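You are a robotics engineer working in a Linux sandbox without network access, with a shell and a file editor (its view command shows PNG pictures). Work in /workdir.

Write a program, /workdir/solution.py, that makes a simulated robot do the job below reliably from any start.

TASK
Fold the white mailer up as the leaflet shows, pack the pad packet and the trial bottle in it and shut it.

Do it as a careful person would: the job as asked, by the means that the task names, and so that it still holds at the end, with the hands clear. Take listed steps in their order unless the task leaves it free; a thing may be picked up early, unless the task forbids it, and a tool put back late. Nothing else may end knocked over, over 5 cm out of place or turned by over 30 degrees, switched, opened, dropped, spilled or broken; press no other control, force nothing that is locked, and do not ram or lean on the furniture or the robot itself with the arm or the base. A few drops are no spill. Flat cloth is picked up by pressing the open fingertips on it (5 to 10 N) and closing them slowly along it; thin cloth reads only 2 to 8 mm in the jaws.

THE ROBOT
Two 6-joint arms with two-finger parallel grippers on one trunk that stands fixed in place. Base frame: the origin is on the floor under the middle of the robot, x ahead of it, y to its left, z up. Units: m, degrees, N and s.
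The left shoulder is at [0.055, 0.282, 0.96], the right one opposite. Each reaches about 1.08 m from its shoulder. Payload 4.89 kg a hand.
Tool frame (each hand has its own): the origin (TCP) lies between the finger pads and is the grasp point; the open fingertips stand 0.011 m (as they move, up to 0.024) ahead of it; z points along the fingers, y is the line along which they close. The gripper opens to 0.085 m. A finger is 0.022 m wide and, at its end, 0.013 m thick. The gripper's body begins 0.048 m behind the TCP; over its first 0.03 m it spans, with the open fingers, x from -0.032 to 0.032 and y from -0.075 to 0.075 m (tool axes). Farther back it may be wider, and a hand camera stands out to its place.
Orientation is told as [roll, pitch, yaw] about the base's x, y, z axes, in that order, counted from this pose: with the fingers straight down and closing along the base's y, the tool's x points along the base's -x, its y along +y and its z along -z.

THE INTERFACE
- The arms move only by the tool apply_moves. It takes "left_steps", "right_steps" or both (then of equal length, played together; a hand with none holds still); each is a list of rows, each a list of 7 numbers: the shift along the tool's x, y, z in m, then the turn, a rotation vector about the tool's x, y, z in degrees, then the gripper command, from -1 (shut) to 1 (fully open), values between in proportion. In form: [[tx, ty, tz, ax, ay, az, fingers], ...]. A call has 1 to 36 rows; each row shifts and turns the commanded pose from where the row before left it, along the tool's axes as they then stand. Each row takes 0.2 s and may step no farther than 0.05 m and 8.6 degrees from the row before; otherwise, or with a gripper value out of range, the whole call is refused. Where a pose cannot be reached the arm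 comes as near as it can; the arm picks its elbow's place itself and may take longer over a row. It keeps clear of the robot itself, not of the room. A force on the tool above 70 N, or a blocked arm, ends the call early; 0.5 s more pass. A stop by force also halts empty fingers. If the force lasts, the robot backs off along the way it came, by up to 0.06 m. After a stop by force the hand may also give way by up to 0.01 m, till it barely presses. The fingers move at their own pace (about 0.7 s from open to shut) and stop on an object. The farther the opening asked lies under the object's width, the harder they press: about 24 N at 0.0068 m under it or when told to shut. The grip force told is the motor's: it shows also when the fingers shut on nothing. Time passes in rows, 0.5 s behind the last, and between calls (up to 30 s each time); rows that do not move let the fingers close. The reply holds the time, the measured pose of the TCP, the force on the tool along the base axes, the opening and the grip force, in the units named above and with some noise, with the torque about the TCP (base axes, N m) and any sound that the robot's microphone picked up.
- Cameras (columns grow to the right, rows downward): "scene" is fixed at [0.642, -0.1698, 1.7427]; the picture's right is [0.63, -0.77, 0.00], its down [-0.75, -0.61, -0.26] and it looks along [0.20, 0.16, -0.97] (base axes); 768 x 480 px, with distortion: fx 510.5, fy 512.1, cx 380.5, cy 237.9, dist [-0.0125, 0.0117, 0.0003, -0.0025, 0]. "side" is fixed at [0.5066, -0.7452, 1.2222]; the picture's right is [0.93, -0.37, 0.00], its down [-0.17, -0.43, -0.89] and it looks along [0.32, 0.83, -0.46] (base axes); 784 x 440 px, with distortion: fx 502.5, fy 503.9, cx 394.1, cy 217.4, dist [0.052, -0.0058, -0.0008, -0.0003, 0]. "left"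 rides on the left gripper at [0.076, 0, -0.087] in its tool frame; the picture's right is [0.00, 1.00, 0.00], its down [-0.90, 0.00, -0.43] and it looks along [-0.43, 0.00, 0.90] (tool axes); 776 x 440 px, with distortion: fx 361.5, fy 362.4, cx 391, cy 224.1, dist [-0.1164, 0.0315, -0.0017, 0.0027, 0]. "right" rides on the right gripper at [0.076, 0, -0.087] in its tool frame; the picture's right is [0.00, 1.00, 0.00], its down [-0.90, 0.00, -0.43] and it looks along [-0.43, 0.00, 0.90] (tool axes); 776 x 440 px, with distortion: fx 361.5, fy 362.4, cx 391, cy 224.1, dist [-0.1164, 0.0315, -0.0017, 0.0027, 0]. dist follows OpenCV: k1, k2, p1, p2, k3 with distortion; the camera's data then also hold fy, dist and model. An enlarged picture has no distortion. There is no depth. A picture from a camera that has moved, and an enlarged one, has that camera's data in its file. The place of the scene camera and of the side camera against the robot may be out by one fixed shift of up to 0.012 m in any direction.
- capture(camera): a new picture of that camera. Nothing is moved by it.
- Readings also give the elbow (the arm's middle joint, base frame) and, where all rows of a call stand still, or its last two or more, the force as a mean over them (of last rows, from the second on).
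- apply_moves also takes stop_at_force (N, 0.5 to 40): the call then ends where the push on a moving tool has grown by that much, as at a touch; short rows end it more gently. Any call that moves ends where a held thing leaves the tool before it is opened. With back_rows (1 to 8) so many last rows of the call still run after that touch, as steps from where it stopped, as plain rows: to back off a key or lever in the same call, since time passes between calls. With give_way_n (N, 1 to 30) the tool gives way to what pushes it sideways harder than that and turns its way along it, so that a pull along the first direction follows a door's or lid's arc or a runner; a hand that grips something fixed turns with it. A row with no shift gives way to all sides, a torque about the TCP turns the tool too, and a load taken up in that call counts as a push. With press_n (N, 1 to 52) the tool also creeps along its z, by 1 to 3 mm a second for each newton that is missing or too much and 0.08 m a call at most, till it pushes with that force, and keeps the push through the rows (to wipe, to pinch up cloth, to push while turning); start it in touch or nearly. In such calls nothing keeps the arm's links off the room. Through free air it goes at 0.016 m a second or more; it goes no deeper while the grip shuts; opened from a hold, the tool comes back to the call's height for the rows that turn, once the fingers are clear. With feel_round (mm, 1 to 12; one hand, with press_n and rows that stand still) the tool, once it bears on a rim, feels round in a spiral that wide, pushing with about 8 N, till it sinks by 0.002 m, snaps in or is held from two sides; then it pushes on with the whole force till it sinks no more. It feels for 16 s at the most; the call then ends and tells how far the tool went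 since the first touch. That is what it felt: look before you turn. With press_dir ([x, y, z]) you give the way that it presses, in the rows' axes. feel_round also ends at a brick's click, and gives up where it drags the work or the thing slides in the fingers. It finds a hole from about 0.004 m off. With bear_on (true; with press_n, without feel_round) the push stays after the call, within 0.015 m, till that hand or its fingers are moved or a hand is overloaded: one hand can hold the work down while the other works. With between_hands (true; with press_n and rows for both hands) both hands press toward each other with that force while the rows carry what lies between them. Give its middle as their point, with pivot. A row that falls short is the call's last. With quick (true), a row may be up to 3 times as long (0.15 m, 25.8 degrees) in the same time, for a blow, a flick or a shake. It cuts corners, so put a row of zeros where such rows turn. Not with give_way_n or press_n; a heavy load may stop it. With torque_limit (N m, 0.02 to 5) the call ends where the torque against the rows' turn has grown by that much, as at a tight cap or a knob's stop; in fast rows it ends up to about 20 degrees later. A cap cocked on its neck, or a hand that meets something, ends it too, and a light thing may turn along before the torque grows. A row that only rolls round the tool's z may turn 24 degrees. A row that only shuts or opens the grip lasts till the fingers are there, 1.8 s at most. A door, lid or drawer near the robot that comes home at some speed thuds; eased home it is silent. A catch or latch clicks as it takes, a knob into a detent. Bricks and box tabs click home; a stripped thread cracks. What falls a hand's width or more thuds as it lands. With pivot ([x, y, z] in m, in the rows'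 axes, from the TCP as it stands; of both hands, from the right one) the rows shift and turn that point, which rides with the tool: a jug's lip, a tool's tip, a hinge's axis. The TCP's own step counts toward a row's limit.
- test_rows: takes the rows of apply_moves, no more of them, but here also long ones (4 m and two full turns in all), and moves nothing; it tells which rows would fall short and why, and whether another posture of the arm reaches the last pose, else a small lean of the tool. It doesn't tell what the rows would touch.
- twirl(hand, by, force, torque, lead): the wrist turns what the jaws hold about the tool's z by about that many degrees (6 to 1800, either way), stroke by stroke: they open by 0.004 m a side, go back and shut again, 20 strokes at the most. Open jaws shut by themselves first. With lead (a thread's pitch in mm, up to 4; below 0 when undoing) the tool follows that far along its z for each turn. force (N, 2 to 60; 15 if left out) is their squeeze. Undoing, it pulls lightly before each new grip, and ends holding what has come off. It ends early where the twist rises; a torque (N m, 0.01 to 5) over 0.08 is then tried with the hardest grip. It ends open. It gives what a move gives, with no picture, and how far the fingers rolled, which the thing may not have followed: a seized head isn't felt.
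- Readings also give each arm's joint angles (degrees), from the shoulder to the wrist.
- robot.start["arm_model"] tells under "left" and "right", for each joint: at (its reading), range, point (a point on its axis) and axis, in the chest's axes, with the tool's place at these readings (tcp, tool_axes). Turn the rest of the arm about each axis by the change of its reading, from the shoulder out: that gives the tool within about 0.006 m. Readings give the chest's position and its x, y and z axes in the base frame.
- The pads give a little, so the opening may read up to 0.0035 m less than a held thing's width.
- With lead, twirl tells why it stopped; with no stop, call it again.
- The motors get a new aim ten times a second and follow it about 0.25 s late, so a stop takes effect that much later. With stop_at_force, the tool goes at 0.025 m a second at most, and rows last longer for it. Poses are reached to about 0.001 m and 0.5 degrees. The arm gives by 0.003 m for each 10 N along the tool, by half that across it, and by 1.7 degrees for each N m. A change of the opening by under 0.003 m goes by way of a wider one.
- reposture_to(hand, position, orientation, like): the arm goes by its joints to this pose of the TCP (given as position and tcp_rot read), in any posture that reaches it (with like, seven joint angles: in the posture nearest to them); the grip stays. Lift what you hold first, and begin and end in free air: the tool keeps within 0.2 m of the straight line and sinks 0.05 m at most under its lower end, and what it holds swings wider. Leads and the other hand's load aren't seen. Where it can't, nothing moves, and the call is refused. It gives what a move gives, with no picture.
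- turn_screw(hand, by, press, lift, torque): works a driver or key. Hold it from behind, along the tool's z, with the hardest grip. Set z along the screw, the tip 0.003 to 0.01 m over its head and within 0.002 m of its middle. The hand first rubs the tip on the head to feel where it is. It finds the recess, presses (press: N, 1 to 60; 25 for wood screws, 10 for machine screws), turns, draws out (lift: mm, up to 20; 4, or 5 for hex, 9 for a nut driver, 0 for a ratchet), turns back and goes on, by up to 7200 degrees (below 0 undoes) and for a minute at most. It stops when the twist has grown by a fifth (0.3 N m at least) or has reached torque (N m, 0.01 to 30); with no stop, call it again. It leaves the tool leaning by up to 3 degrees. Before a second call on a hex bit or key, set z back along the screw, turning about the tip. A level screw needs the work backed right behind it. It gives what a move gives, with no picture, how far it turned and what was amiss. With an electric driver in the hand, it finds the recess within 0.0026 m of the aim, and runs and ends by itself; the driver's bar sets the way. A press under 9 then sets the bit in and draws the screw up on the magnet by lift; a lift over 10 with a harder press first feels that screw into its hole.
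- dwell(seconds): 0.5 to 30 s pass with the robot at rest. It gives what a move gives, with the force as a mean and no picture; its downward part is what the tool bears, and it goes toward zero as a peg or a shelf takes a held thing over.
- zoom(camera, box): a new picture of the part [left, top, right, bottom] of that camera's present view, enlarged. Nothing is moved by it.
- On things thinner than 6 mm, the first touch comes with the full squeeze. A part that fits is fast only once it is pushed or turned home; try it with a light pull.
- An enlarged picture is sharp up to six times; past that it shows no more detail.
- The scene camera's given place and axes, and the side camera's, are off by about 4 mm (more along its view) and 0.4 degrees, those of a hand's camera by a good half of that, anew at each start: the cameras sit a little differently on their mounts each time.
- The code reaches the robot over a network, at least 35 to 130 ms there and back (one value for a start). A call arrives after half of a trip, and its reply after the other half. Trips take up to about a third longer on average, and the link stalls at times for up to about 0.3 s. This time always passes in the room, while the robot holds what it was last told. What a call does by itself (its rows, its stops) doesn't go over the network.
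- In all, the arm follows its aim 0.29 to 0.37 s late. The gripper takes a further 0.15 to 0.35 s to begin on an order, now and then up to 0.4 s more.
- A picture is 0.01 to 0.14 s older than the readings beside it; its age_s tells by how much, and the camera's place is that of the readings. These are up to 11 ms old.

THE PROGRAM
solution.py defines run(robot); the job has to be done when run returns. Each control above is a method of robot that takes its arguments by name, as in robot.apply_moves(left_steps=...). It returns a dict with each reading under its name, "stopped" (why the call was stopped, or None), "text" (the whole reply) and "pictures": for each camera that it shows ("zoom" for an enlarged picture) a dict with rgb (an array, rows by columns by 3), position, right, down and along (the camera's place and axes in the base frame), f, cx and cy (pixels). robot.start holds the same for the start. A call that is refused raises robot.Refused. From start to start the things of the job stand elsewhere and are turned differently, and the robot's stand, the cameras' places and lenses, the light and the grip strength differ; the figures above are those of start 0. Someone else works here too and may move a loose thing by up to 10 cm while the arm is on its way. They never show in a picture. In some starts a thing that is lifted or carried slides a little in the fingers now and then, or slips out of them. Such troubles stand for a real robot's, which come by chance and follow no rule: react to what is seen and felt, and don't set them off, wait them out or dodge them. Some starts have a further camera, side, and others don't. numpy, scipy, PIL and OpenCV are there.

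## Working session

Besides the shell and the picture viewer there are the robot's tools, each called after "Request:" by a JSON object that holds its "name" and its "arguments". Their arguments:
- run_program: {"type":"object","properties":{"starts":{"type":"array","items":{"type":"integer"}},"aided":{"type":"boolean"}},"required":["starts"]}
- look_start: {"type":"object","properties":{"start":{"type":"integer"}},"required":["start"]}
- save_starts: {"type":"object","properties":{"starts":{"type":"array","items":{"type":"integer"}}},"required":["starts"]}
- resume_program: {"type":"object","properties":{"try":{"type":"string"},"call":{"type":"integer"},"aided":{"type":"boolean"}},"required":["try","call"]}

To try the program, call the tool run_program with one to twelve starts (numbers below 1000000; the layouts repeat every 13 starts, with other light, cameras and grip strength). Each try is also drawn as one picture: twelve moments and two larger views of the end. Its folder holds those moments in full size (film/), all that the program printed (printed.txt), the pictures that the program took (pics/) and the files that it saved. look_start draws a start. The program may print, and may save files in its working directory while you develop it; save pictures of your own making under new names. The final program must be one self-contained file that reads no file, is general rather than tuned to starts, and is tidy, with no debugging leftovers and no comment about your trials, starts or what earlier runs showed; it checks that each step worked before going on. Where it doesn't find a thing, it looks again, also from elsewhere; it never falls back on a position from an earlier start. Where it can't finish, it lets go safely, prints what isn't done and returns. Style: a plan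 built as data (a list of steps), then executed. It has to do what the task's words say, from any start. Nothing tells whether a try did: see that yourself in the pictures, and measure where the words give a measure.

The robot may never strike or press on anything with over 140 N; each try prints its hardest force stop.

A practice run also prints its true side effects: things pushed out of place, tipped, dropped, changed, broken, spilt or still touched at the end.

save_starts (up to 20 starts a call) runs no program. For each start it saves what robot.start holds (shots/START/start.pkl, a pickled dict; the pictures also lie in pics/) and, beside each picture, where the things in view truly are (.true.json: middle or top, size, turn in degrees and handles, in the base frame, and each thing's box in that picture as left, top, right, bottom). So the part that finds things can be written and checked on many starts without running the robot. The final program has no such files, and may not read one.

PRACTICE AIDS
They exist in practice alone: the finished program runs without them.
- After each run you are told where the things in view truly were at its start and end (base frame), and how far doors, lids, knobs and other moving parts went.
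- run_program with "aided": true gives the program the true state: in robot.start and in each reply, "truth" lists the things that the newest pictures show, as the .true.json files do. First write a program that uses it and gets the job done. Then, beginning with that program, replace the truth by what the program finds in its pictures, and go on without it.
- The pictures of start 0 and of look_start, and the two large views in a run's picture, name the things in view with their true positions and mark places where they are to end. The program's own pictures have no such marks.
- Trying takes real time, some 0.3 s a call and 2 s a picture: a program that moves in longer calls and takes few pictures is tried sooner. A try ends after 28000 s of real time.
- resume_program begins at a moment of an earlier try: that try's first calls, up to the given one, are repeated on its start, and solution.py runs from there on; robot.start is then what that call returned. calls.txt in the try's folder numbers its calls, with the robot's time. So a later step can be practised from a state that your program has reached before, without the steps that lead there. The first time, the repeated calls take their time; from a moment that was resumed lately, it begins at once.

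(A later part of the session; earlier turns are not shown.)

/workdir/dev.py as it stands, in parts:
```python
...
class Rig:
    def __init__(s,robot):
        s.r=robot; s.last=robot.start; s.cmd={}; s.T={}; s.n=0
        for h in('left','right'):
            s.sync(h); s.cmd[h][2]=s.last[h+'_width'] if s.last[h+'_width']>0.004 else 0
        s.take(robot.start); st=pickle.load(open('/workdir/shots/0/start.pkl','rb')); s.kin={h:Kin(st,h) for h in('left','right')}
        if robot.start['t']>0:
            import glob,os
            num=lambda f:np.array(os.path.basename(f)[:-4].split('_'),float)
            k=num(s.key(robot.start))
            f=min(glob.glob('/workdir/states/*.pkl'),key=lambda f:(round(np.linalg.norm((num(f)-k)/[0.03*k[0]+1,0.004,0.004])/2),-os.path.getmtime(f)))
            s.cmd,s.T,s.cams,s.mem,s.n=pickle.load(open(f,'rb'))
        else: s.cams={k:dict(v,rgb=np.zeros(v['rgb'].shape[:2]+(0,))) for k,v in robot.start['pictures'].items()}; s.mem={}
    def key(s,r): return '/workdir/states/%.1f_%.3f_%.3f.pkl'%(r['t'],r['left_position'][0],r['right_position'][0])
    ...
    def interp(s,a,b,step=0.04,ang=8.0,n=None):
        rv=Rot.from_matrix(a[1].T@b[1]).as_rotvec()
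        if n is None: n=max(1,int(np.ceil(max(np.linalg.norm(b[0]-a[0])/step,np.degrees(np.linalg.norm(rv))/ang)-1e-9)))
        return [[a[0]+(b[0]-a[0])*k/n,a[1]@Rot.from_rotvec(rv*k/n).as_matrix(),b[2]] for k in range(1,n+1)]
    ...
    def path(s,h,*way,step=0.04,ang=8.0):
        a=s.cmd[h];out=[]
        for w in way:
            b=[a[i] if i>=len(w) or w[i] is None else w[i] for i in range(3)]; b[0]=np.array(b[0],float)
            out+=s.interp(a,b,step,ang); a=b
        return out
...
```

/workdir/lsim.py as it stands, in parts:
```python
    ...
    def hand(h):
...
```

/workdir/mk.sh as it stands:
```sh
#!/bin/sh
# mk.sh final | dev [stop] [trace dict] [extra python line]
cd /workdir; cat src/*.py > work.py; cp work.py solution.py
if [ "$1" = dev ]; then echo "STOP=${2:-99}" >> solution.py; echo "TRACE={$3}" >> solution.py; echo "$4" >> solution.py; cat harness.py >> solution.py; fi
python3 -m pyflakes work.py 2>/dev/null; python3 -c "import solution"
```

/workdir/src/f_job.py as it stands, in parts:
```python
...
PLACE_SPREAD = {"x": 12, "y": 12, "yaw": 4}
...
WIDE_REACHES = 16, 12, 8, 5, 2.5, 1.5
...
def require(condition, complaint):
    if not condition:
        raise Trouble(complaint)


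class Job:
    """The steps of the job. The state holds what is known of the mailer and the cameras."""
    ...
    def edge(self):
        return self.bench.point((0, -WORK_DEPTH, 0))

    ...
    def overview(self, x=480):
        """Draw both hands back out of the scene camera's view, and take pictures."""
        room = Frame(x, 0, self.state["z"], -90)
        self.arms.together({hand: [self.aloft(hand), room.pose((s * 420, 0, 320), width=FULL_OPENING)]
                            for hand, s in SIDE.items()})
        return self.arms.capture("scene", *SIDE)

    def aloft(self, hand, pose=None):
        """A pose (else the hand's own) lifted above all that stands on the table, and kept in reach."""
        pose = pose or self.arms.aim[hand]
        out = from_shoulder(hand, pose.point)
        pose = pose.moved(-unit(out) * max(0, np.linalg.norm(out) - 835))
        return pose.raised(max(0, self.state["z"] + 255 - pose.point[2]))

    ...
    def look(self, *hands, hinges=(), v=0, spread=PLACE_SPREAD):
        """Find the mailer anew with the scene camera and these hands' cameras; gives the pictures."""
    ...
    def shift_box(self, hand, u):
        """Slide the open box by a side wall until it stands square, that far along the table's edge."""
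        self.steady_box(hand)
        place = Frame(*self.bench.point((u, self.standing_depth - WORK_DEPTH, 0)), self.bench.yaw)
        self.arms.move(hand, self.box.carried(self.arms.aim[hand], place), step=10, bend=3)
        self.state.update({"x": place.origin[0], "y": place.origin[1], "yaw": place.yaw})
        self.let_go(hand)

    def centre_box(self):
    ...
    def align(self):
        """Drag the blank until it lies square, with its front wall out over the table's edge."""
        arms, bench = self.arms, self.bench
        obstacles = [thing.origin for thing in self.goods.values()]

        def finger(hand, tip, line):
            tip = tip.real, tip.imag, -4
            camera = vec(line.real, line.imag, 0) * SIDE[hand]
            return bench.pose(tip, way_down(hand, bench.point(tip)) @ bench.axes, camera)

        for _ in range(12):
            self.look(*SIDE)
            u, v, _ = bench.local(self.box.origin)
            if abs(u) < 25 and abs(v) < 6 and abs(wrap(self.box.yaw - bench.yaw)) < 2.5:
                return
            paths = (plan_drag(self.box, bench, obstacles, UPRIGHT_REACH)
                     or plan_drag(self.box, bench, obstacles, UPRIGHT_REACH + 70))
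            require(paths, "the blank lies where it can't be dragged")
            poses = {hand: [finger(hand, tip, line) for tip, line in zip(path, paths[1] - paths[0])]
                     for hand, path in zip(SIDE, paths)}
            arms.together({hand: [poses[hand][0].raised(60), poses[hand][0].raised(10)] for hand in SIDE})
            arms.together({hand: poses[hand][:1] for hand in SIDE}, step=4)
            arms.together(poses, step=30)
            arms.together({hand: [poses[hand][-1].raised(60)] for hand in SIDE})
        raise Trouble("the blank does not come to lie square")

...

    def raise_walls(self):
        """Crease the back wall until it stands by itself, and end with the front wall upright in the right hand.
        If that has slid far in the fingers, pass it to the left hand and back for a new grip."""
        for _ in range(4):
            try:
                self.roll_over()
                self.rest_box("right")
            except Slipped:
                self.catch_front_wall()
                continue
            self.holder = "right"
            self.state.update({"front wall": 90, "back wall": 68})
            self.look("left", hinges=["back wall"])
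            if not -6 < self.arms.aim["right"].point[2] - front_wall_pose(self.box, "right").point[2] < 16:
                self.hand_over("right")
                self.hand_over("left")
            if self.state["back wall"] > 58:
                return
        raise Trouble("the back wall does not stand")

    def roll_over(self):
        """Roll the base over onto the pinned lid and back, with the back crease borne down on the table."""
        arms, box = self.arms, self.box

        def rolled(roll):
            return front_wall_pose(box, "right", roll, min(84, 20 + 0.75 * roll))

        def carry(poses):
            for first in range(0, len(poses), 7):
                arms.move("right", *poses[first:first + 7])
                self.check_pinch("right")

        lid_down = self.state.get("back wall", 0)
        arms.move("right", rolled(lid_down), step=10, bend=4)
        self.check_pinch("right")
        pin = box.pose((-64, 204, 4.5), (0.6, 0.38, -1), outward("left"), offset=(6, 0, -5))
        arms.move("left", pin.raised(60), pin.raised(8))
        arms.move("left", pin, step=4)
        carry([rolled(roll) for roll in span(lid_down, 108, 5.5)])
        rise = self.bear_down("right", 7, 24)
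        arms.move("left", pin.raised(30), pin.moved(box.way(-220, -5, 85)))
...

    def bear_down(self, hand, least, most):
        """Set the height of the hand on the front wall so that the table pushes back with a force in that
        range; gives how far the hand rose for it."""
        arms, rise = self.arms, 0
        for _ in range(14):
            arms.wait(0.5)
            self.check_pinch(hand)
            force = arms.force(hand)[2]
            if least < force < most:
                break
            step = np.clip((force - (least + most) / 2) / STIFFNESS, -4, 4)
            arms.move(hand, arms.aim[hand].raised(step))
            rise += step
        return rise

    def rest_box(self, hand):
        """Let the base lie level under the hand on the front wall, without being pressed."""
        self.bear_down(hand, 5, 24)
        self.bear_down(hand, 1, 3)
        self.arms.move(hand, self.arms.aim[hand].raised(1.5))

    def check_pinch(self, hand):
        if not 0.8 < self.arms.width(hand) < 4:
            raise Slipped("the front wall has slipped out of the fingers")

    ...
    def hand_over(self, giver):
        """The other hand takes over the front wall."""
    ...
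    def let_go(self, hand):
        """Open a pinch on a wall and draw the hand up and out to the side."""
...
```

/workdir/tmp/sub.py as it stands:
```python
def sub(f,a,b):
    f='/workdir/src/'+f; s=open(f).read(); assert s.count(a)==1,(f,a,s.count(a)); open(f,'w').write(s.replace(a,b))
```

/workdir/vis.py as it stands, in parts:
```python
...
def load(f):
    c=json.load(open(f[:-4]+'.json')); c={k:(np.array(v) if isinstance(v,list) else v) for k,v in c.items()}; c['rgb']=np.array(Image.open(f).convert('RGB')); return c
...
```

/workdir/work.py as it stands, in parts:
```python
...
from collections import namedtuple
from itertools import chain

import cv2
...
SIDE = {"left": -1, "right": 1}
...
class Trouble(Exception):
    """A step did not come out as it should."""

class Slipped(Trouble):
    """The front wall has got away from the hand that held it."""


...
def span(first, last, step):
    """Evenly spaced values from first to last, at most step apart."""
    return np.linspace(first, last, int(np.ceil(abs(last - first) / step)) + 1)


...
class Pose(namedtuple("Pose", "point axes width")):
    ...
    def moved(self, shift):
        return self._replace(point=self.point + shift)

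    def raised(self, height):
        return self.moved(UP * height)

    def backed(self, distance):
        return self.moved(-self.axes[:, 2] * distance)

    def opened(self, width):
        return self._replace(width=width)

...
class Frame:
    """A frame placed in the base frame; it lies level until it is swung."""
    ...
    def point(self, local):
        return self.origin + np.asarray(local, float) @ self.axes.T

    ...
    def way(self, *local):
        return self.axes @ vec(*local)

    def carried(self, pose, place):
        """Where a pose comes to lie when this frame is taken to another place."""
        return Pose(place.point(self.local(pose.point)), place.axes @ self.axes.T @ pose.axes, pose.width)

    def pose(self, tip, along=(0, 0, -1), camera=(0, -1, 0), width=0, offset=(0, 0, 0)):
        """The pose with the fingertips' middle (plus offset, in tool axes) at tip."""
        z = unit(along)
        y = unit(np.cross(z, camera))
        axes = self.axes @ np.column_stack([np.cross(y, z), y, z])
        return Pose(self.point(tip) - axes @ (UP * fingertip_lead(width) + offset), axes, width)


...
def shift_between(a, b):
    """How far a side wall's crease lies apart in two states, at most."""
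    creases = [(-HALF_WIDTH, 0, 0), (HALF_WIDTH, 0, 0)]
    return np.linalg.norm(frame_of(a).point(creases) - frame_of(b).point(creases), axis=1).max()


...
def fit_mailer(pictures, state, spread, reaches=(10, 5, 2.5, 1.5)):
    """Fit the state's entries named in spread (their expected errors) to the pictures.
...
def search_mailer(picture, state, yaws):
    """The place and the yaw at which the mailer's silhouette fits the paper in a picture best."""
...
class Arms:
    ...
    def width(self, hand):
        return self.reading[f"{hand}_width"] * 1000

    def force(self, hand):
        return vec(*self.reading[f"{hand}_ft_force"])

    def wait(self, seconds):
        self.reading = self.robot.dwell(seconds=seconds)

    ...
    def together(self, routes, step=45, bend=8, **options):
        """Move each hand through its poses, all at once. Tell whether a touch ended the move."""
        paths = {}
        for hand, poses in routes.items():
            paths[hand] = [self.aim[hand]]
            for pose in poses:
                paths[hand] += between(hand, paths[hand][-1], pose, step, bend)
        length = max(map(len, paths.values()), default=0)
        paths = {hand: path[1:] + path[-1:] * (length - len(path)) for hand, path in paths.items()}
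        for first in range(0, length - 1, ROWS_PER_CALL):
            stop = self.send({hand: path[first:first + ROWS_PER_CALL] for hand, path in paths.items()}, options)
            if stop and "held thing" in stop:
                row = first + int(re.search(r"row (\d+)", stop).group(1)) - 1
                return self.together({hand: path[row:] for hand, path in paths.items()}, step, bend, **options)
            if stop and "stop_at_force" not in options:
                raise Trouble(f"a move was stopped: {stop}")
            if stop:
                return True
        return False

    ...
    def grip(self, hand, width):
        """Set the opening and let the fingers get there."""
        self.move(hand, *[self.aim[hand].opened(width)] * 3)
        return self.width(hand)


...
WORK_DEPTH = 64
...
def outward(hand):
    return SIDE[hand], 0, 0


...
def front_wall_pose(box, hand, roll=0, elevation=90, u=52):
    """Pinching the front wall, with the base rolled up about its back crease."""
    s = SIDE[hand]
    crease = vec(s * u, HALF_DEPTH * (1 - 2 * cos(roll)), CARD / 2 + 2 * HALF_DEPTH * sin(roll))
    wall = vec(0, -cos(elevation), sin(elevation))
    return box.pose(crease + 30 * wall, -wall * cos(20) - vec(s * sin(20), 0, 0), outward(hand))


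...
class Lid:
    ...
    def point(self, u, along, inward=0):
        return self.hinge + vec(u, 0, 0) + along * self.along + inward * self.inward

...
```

```bash
cd /workdir && python3 - <<'E'
import sys; sys.path.insert(0,'tmp')
from sub import sub
sub('''from itertools import chain
''','''from contextlib import suppress
from itertools import chain
''')
sub('''class Slipped(Trouble):''','''class Stopped(Trouble):
    """A force has ended a move that was to run free."""


class Slipped(Trouble):''')
sub('''raise Trouble(f"a move was stopped: {stop}")''','''raise Stopped(f"a move was stopped: {stop}")''')
sub('''            arms.together(poses, step=30)
            arms.together({hand: [poses[hand][-1].raised(60)] for hand in SIDE})
''','''            with suppress(Stopped):
                arms.together(poses, step=30)
            arms.together({hand: [arms.aim[hand].raised(60)] for hand in SIDE})
''')
sub('''"""Drag the blank until it lies square, with its front wall out over the table's edge."""''',
'''"""Drag the blank until it lies square, with its front wall out over the table's edge.
        A drag that slips or snags is made up for by the next one."""''')
s=open('src/f_job.py').read()
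a=s.index('    def raise_walls(self):'); b=s.index('    def bear_down(')
s=s[:a]+'''    def raise_walls(self):
        """Crease the back wall until it stands by itself, and end with the front wall upright in the right hand.
        If that has slid far in the fingers, pass it to the left hand and back for a new grip."""
        for _ in range(4):
            try:
                self.roll_over()
            except Slipped:
                self.catch_front_wall()
            self.rest_box("right")
            self.holder = "right"
            self.state["front wall"] = 90
            self.look("left", hinges=["back wall"])
            if not -6 < self.arms.aim["right"].point[2] - front_wall_pose(self.box, "right").point[2] < 16:
                self.hand_over("right")
                self.hand_over("left")
            if self.state["back wall"] > 58:
                return
        raise Trouble("the back wall does not stand")

    def roll_over(self):
        """Roll the base over onto the pinned lid and back, with the back crease borne down on the table."""
        arms, box = self.arms, self.box

        def rolled(roll):
            return front_wall_pose(box, "right", roll, min(84, 20 + 0.75 * roll))

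        lid_down = self.state.get("back wall", 0)
        arms.move("right", rolled(lid_down), step=10, bend=4)
        self.check_pinch("right")
        pin = box.pose((-64, 204, 4.5), (0.6, 0.38, -1), outward("left"), offset=(6, 0, -5))
        arms.move("left", pin.raised(60), pin.raised(8))
        arms.move("left", pin, step=4)
        self.lead_front_wall([rolled(roll) for roll in span(lid_down, 108, 5.5)])
        rise = self.bear_down("right", 7, 24)
        arms.move("left", pin.raised(30), pin.moved(box.way(-220, -5, 85)))
        self.lead_front_wall([rolled(roll).raised(rise) for roll in (*span(113, 135, 5.5), *span(135, 147, 2))])
        arms.wait(30)
        self.roll_back(147, rise)
        self.state["back wall"] = 68

    def roll_back(self, first, rise=0):
        """Roll the base down from that angle until it lies level, and set the front wall upright."""
        self.lead_front_wall([
            front_wall_pose(self.box, "right", roll, np.interp(roll, (0, 70, 120), (90, 50, 84))).raised(rise)
            for roll in span(first, 0, 5)])

    def lead_front_wall(self, poses):
        """Move the right hand through poses, a few at a time, as long as it has the front wall."""
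        for first in range(0, len(poses), 7):
            self.arms.move("right", *poses[first:first + 7])
            self.check_pinch("right")

    def catch_front_wall(self):
        """Grasp the front wall anew once it has got away, lay the base level and slide it back to its place.
        Left to itself, the mailer lies on its lid with the base standing up."""
        arms, self.holder = self.arms, None
        arms.move("right", arms.aim["right"].backed(50))
        pictures, yaws = self.overview(), self.state["yaw"] + span(-12, 12, 4)
        guesses = [search_mailer(pictures[0], {**self.state, "roll": roll, "front wall": fold}, yaws)
                   for roll in (10, 30, 50, 70) for fold in (-40, 0, 40)]
        fits = [fit_mailer(pictures, guess, {**PLACE_SPREAD, "roll": 10, "front wall": 15}, WIDE_REACHES)
                for guess in guesses]
        state, fit = max(fits, key=lambda fit: fit[1])
        require(fit > 0.45 and shift_between(state, self.state) < 150, "the mailer has slipped away")
        self.state = state
        self.look(*SIDE, hinges=["roll", "front wall"])
        roll = self.state["back wall"] = max(0, self.state.pop("roll"))
        pinch = front_wall_pose(self.box, "right", roll, np.clip(roll + self.state["front wall"], 20, 100)).opened(56)
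        arms.move("right", self.aloft("right", pinch.backed(70)), pinch.backed(70))
        arms.move("right", pinch, step=20)
        arms.grip("right", 0)
        self.roll_back(roll)
        self.take_box("right", self.bench)

'''+s[b:]
open('src/f_job.py','w').write(s)
sub('''        place = Frame(*self.bench.point((u, self.standing_depth - WORK_DEPTH, 0)), self.bench.yaw)
        self.arms.move(hand, self.box.carried(self.arms.aim[hand], place), step=10, bend=3)
        self.state.update({"x": place.origin[0], "y": place.origin[1], "yaw": place.yaw})
        self.let_go(hand)
''','''        self.take_box(hand, Frame(*self.bench.point((u, self.standing_depth - WORK_DEPTH, 0)), self.bench.yaw))
        self.let_go(hand)

    def take_box(self, hand, place):
        """The hand that holds a wall slides the box to a place."""
        self.arms.move(hand, self.box.carried(self.arms.aim[hand], place), step=10, bend=3)
        self.state.update({"x": place.origin[0], "y": place.origin[1], "yaw": place.yaw})
''')
E
cat > tmp/inject.py <<'E'

SLIDES={6754: (1, 5), 5433: (2, 4), 6731: (3, 5), 6209: (4, 3), 6297: (5, 3), 7029: (7, 2), 6604: (8, 3), 6143: (9, 4)}
_lf=Job.lead_front_wall
_n=[0]
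def _lead(self,poses):
    arms=self.arms; k=round(arms.robot.start['left_position'][0]*1e4); mv=arms.move
    def move(hand,*poses,**o):
        _n[0]+=1; case=SLIDES.get(k)
        if case and _n[0]==case[0]:
            del SLIDES[k]; j=min(case[1],len(poses)-1); p=poses[j]; q=p.backed(70)
            print('   SLIP',case); mv(hand,*poses[:j+1]); mv(hand,*[p.opened(40)]*4); return mv(hand,q.opened(40),*[q]*4,step=12)
        return mv(hand,*poses,**o)
    arms.move=move
    try: _lf(self,poses)
    finally: del arms.move
Job.lead_front_wall=_lead
_bd=Job.bear_down
def _b(s,*a): r=_bd(s,*a); print('   bear',a,round(r,1),s.arms.force('right')); return r
Job.bear_down=_b
_cf=Job.catch_front_wall
def _c(s): _cf(s); print('   caught',round(s.state['back wall']),round(s.state['front wall']),s.arms.width('right'),s.arms.force('right'))
Job.catch_front_wall=_c
E
./mk.sh dev 8 "" "$(cat tmp/inject.py)"; python3 - <<'E'
import pickle,glob
for n in range(13):
    try: s=pickle.load(open('shots/%d/start.pkl'%n,'rb')); print(n,round(s['left_position'][0]*1e4))
    except Exception as e: print(n,e)
E
```

```text
0 6010
1 5894
2 5744
3 5436
4 3577
5 6551
6 5784
7 5928
8 6287
9 5770
10 4154
11 6680
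12 6822Traceback (most recent call last):
  File "<stdin>", line 3, in <module>
TypeError: sub() missing 1 required positional argument: 'b'
Traceback (most recent call last):
  File "<string>", line 1, in <module>
    import solution
  File "/workdir/solution.py", line 1624, in <module>
    _lf=Job.lead_front_wall
        ^^^^^^^^^^^^^^^^^^^
AttributeError: type object 'Job' has no attribute 'lead_front_wall'. Did you mean: 'catch_front_wall'?
```

```bash
cd /workdir && cat tmp/sub.py; python3 - <<'E'
import sys; sys.path.insert(0,'tmp')
from sub import sub as s3
import glob,os
def sub(a,b):
    fs=[f for f in glob.glob('src/*.py') if a in open(f).read()]
    assert len(fs)==1,(a,fs); t=open(fs[0]).read(); assert t.count(a)==1,a
    open(fs[0],'w').write(t.replace(a,b))
open('tmp/sub2.py','w').write('''import glob
def sub(a,b):
    fs=[f for f in glob.glob('/workdir/src/*.py') if a in open(f).read()]
    assert len(fs)==1,(a,fs); t=open(fs[0]).read(); assert t.count(a)==1,a
    open(fs[0],'w').write(t.replace(a,b))
''')
sub('''from itertools import chain
''','''from contextlib import suppress
from itertools import chain
''')
sub('''class Slipped(Trouble):''','''class Stopped(Trouble):
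    """A force has ended a move that was to run free."""


class Slipped(Trouble):''')
sub('''raise Trouble(f"a move was stopped: {stop}")''','''raise Stopped(f"a move was stopped: {stop}")''')
sub('''            arms.together(poses, step=30)
            arms.together({hand: [poses[hand][-1].raised(60)] for hand in SIDE})
''','''            with suppress(Stopped):
                arms.together(poses, step=30)
            arms.together({hand: [arms.aim[hand].raised(60)] for hand in SIDE})
''')
sub('''"""Drag the blank until it lies square, with its front wall out over the table's edge."""''',
'''"""Drag the blank until it lies square, with its front wall out over the table's edge.
        A drag that slips or snags is made up for by the next one."""''')
s=open('src/f_job.py').read()
a=s.index('    def raise_walls(self):'); b=s.index('    def bear_down(')
s=s[:a]+'''    def raise_walls(self):
        """Crease the back wall until it stands by itself, and end with the front wall upright in the right hand.
        If that has slid far in the fingers, pass it to the left hand and back for a new grip."""
        for _ in range(4):
            try:
                self.roll_over()
            except Slipped:
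                self.catch_front_wall()
            self.rest_box("right")
            self.holder = "right"
            self.state["front wall"] = 90
            self.look("left", hinges=["back wall"])
            if not -6 < self.arms.aim["right"].point[2] - front_wall_pose(self.box, "right").point[2] < 16:
                self.hand_over("right")
                self.hand_over("left")
            if self.state["back wall"] > 58:
                return
        raise Trouble("the back wall does not stand")

    def roll_over(self):
        """Roll the base over onto the pinned lid and back, with the back crease borne down on the table."""
        arms, box = self.arms, self.box

        def rolled(roll):
            return front_wall_pose(box, "right", roll, min(84, 20 + 0.75 * roll))

        lid_down = self.state.get("back wall", 0)
        arms.move("right", rolled(lid_down), step=10, bend=4)
        self.check_pinch("right")
        pin = box.pose((-64, 204, 4.5), (0.6, 0.38, -1), outward("left"), offset=(6, 0, -5))
        arms.move("left", pin.raised(60), pin.raised(8))
        arms.move("left", pin, step=4)
        self.lead_front_wall([rolled(roll) for roll in span(lid_down, 108, 5.5)])
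        rise = self.bear_down("right", 7, 24)
        arms.move("left", pin.raised(30), pin.moved(box.way(-220, -5, 85)))
        self.lead_front_wall([rolled(roll).raised(rise) for roll in (*span(113, 135, 5.5), *span(135, 147, 2))])
        arms.wait(30)
        self.roll_back(147, rise)
        self.state["back wall"] = 68

    def roll_back(self, first, rise=0):
        """Roll the base down from that angle until it lies level, and set the front wall upright."""
        self.lead_front_wall([
            front_wall_pose(self.box, "right", roll, np.interp(roll, (0, 70, 120), (90, 50, 84))).raised(rise)
            for roll in span(first, 0, 5)])

    def lead_front_wall(self, poses):
        """Move the right hand through poses, a few at a time, as long as it has the front wall."""
        for first in range(0, len(poses), 7):
            self.arms.move("right", *poses[first:first + 7])
            self.check_pinch("right")

    def catch_front_wall(self):
        """Grasp the front wall anew once it has got away, lay the base level and slide it back to its place.
        Left to itself, the mailer lies on its lid with the base standing up."""
        arms, self.holder = self.arms, None
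        arms.move("right", arms.aim["right"].backed(50))
        pictures, yaws = self.overview(), self.state["yaw"] + span(-12, 12, 4)
        guesses = [search_mailer(pictures[0], {**self.state, "roll": roll, "front wall": fold}, yaws)
                   for roll in (10, 30, 50, 70) for fold in (-40, 0, 40)]
        fits = [fit_mailer(pictures, guess, {**PLACE_SPREAD, "roll": 10, "front wall": 15}, WIDE_REACHES)
                for guess in guesses]
        state, fit = max(fits, key=lambda fit: fit[1])
        require(fit > 0.45 and shift_between(state, self.state) < 150, "the mailer has slipped away")
        self.state = state
        self.look(*SIDE, hinges=["roll", "front wall"])
        roll = self.state["back wall"] = max(0, self.state.pop("roll"))
        pinch = front_wall_pose(self.box, "right", roll, np.clip(roll + self.state["front wall"], 20, 100)).opened(56)
        arms.move("right", self.aloft("right", pinch.backed(70)), pinch.backed(70))
        arms.move("right", pinch, step=20)
        arms.grip("right", 0)
        self.roll_back(roll)
        self.take_box("right", self.bench)

'''+s[b:]
open('src/f_job.py','w').write(s)
sub('''        place = Frame(*self.bench.point((u, self.standing_depth - WORK_DEPTH, 0)), self.bench.yaw)
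        self.arms.move(hand, self.box.carried(self.arms.aim[hand], place), step=10, bend=3)
        self.state.update({"x": place.origin[0], "y": place.origin[1], "yaw": place.yaw})
        self.let_go(hand)
''','''        self.take_box(hand, Frame(*self.bench.point((u, self.standing_depth - WORK_DEPTH, 0)), self.bench.yaw))
        self.let_go(hand)

    def take_box(self, hand, place):
        """The hand that holds a wall slides the box to a place."""
        self.arms.move(hand, self.box.carried(self.arms.aim[hand], place), step=10, bend=3)
        self.state.update({"x": place.origin[0], "y": place.origin[1], "yaw": place.yaw})
''')
E
./mk.sh dev 8 "" "$(cat tmp/inject.py)"; for n in 13 14 15 16 17 18 19 23; do grep -h "SLIP" runs/080_start$n/log.txt; done
```

```text
def sub(f,a,b):
    f='/workdir/src/'+f; s=open(f).read(); assert s.count(a)==1,(f,a,s.count(a)); open(f,'w').write(s.replace(a,b))
   SLIP (1, 5)
   SLIP (2, 4)
   SLIP (3, 5)
   SLIP (4, 3)
   SLIP (5, 3)
   SLIP (7, 2)
   SLIP (8, 3)
```

```bash
cd /workdir && sed -i 's/^_n=\[0\]/_n={}/; s/_n\[0\]+=1; case=SLIDES.get(k)/_n[k]=_n.get(k,0)+1; case=SLIDES.get(k)/; s/_n\[0\]==case\[0\]/_n[k]==case[0]/' tmp/inject.py && ./mk.sh dev 8 "" "$(cat tmp/inject.py)"
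```

```text
(no output)
```

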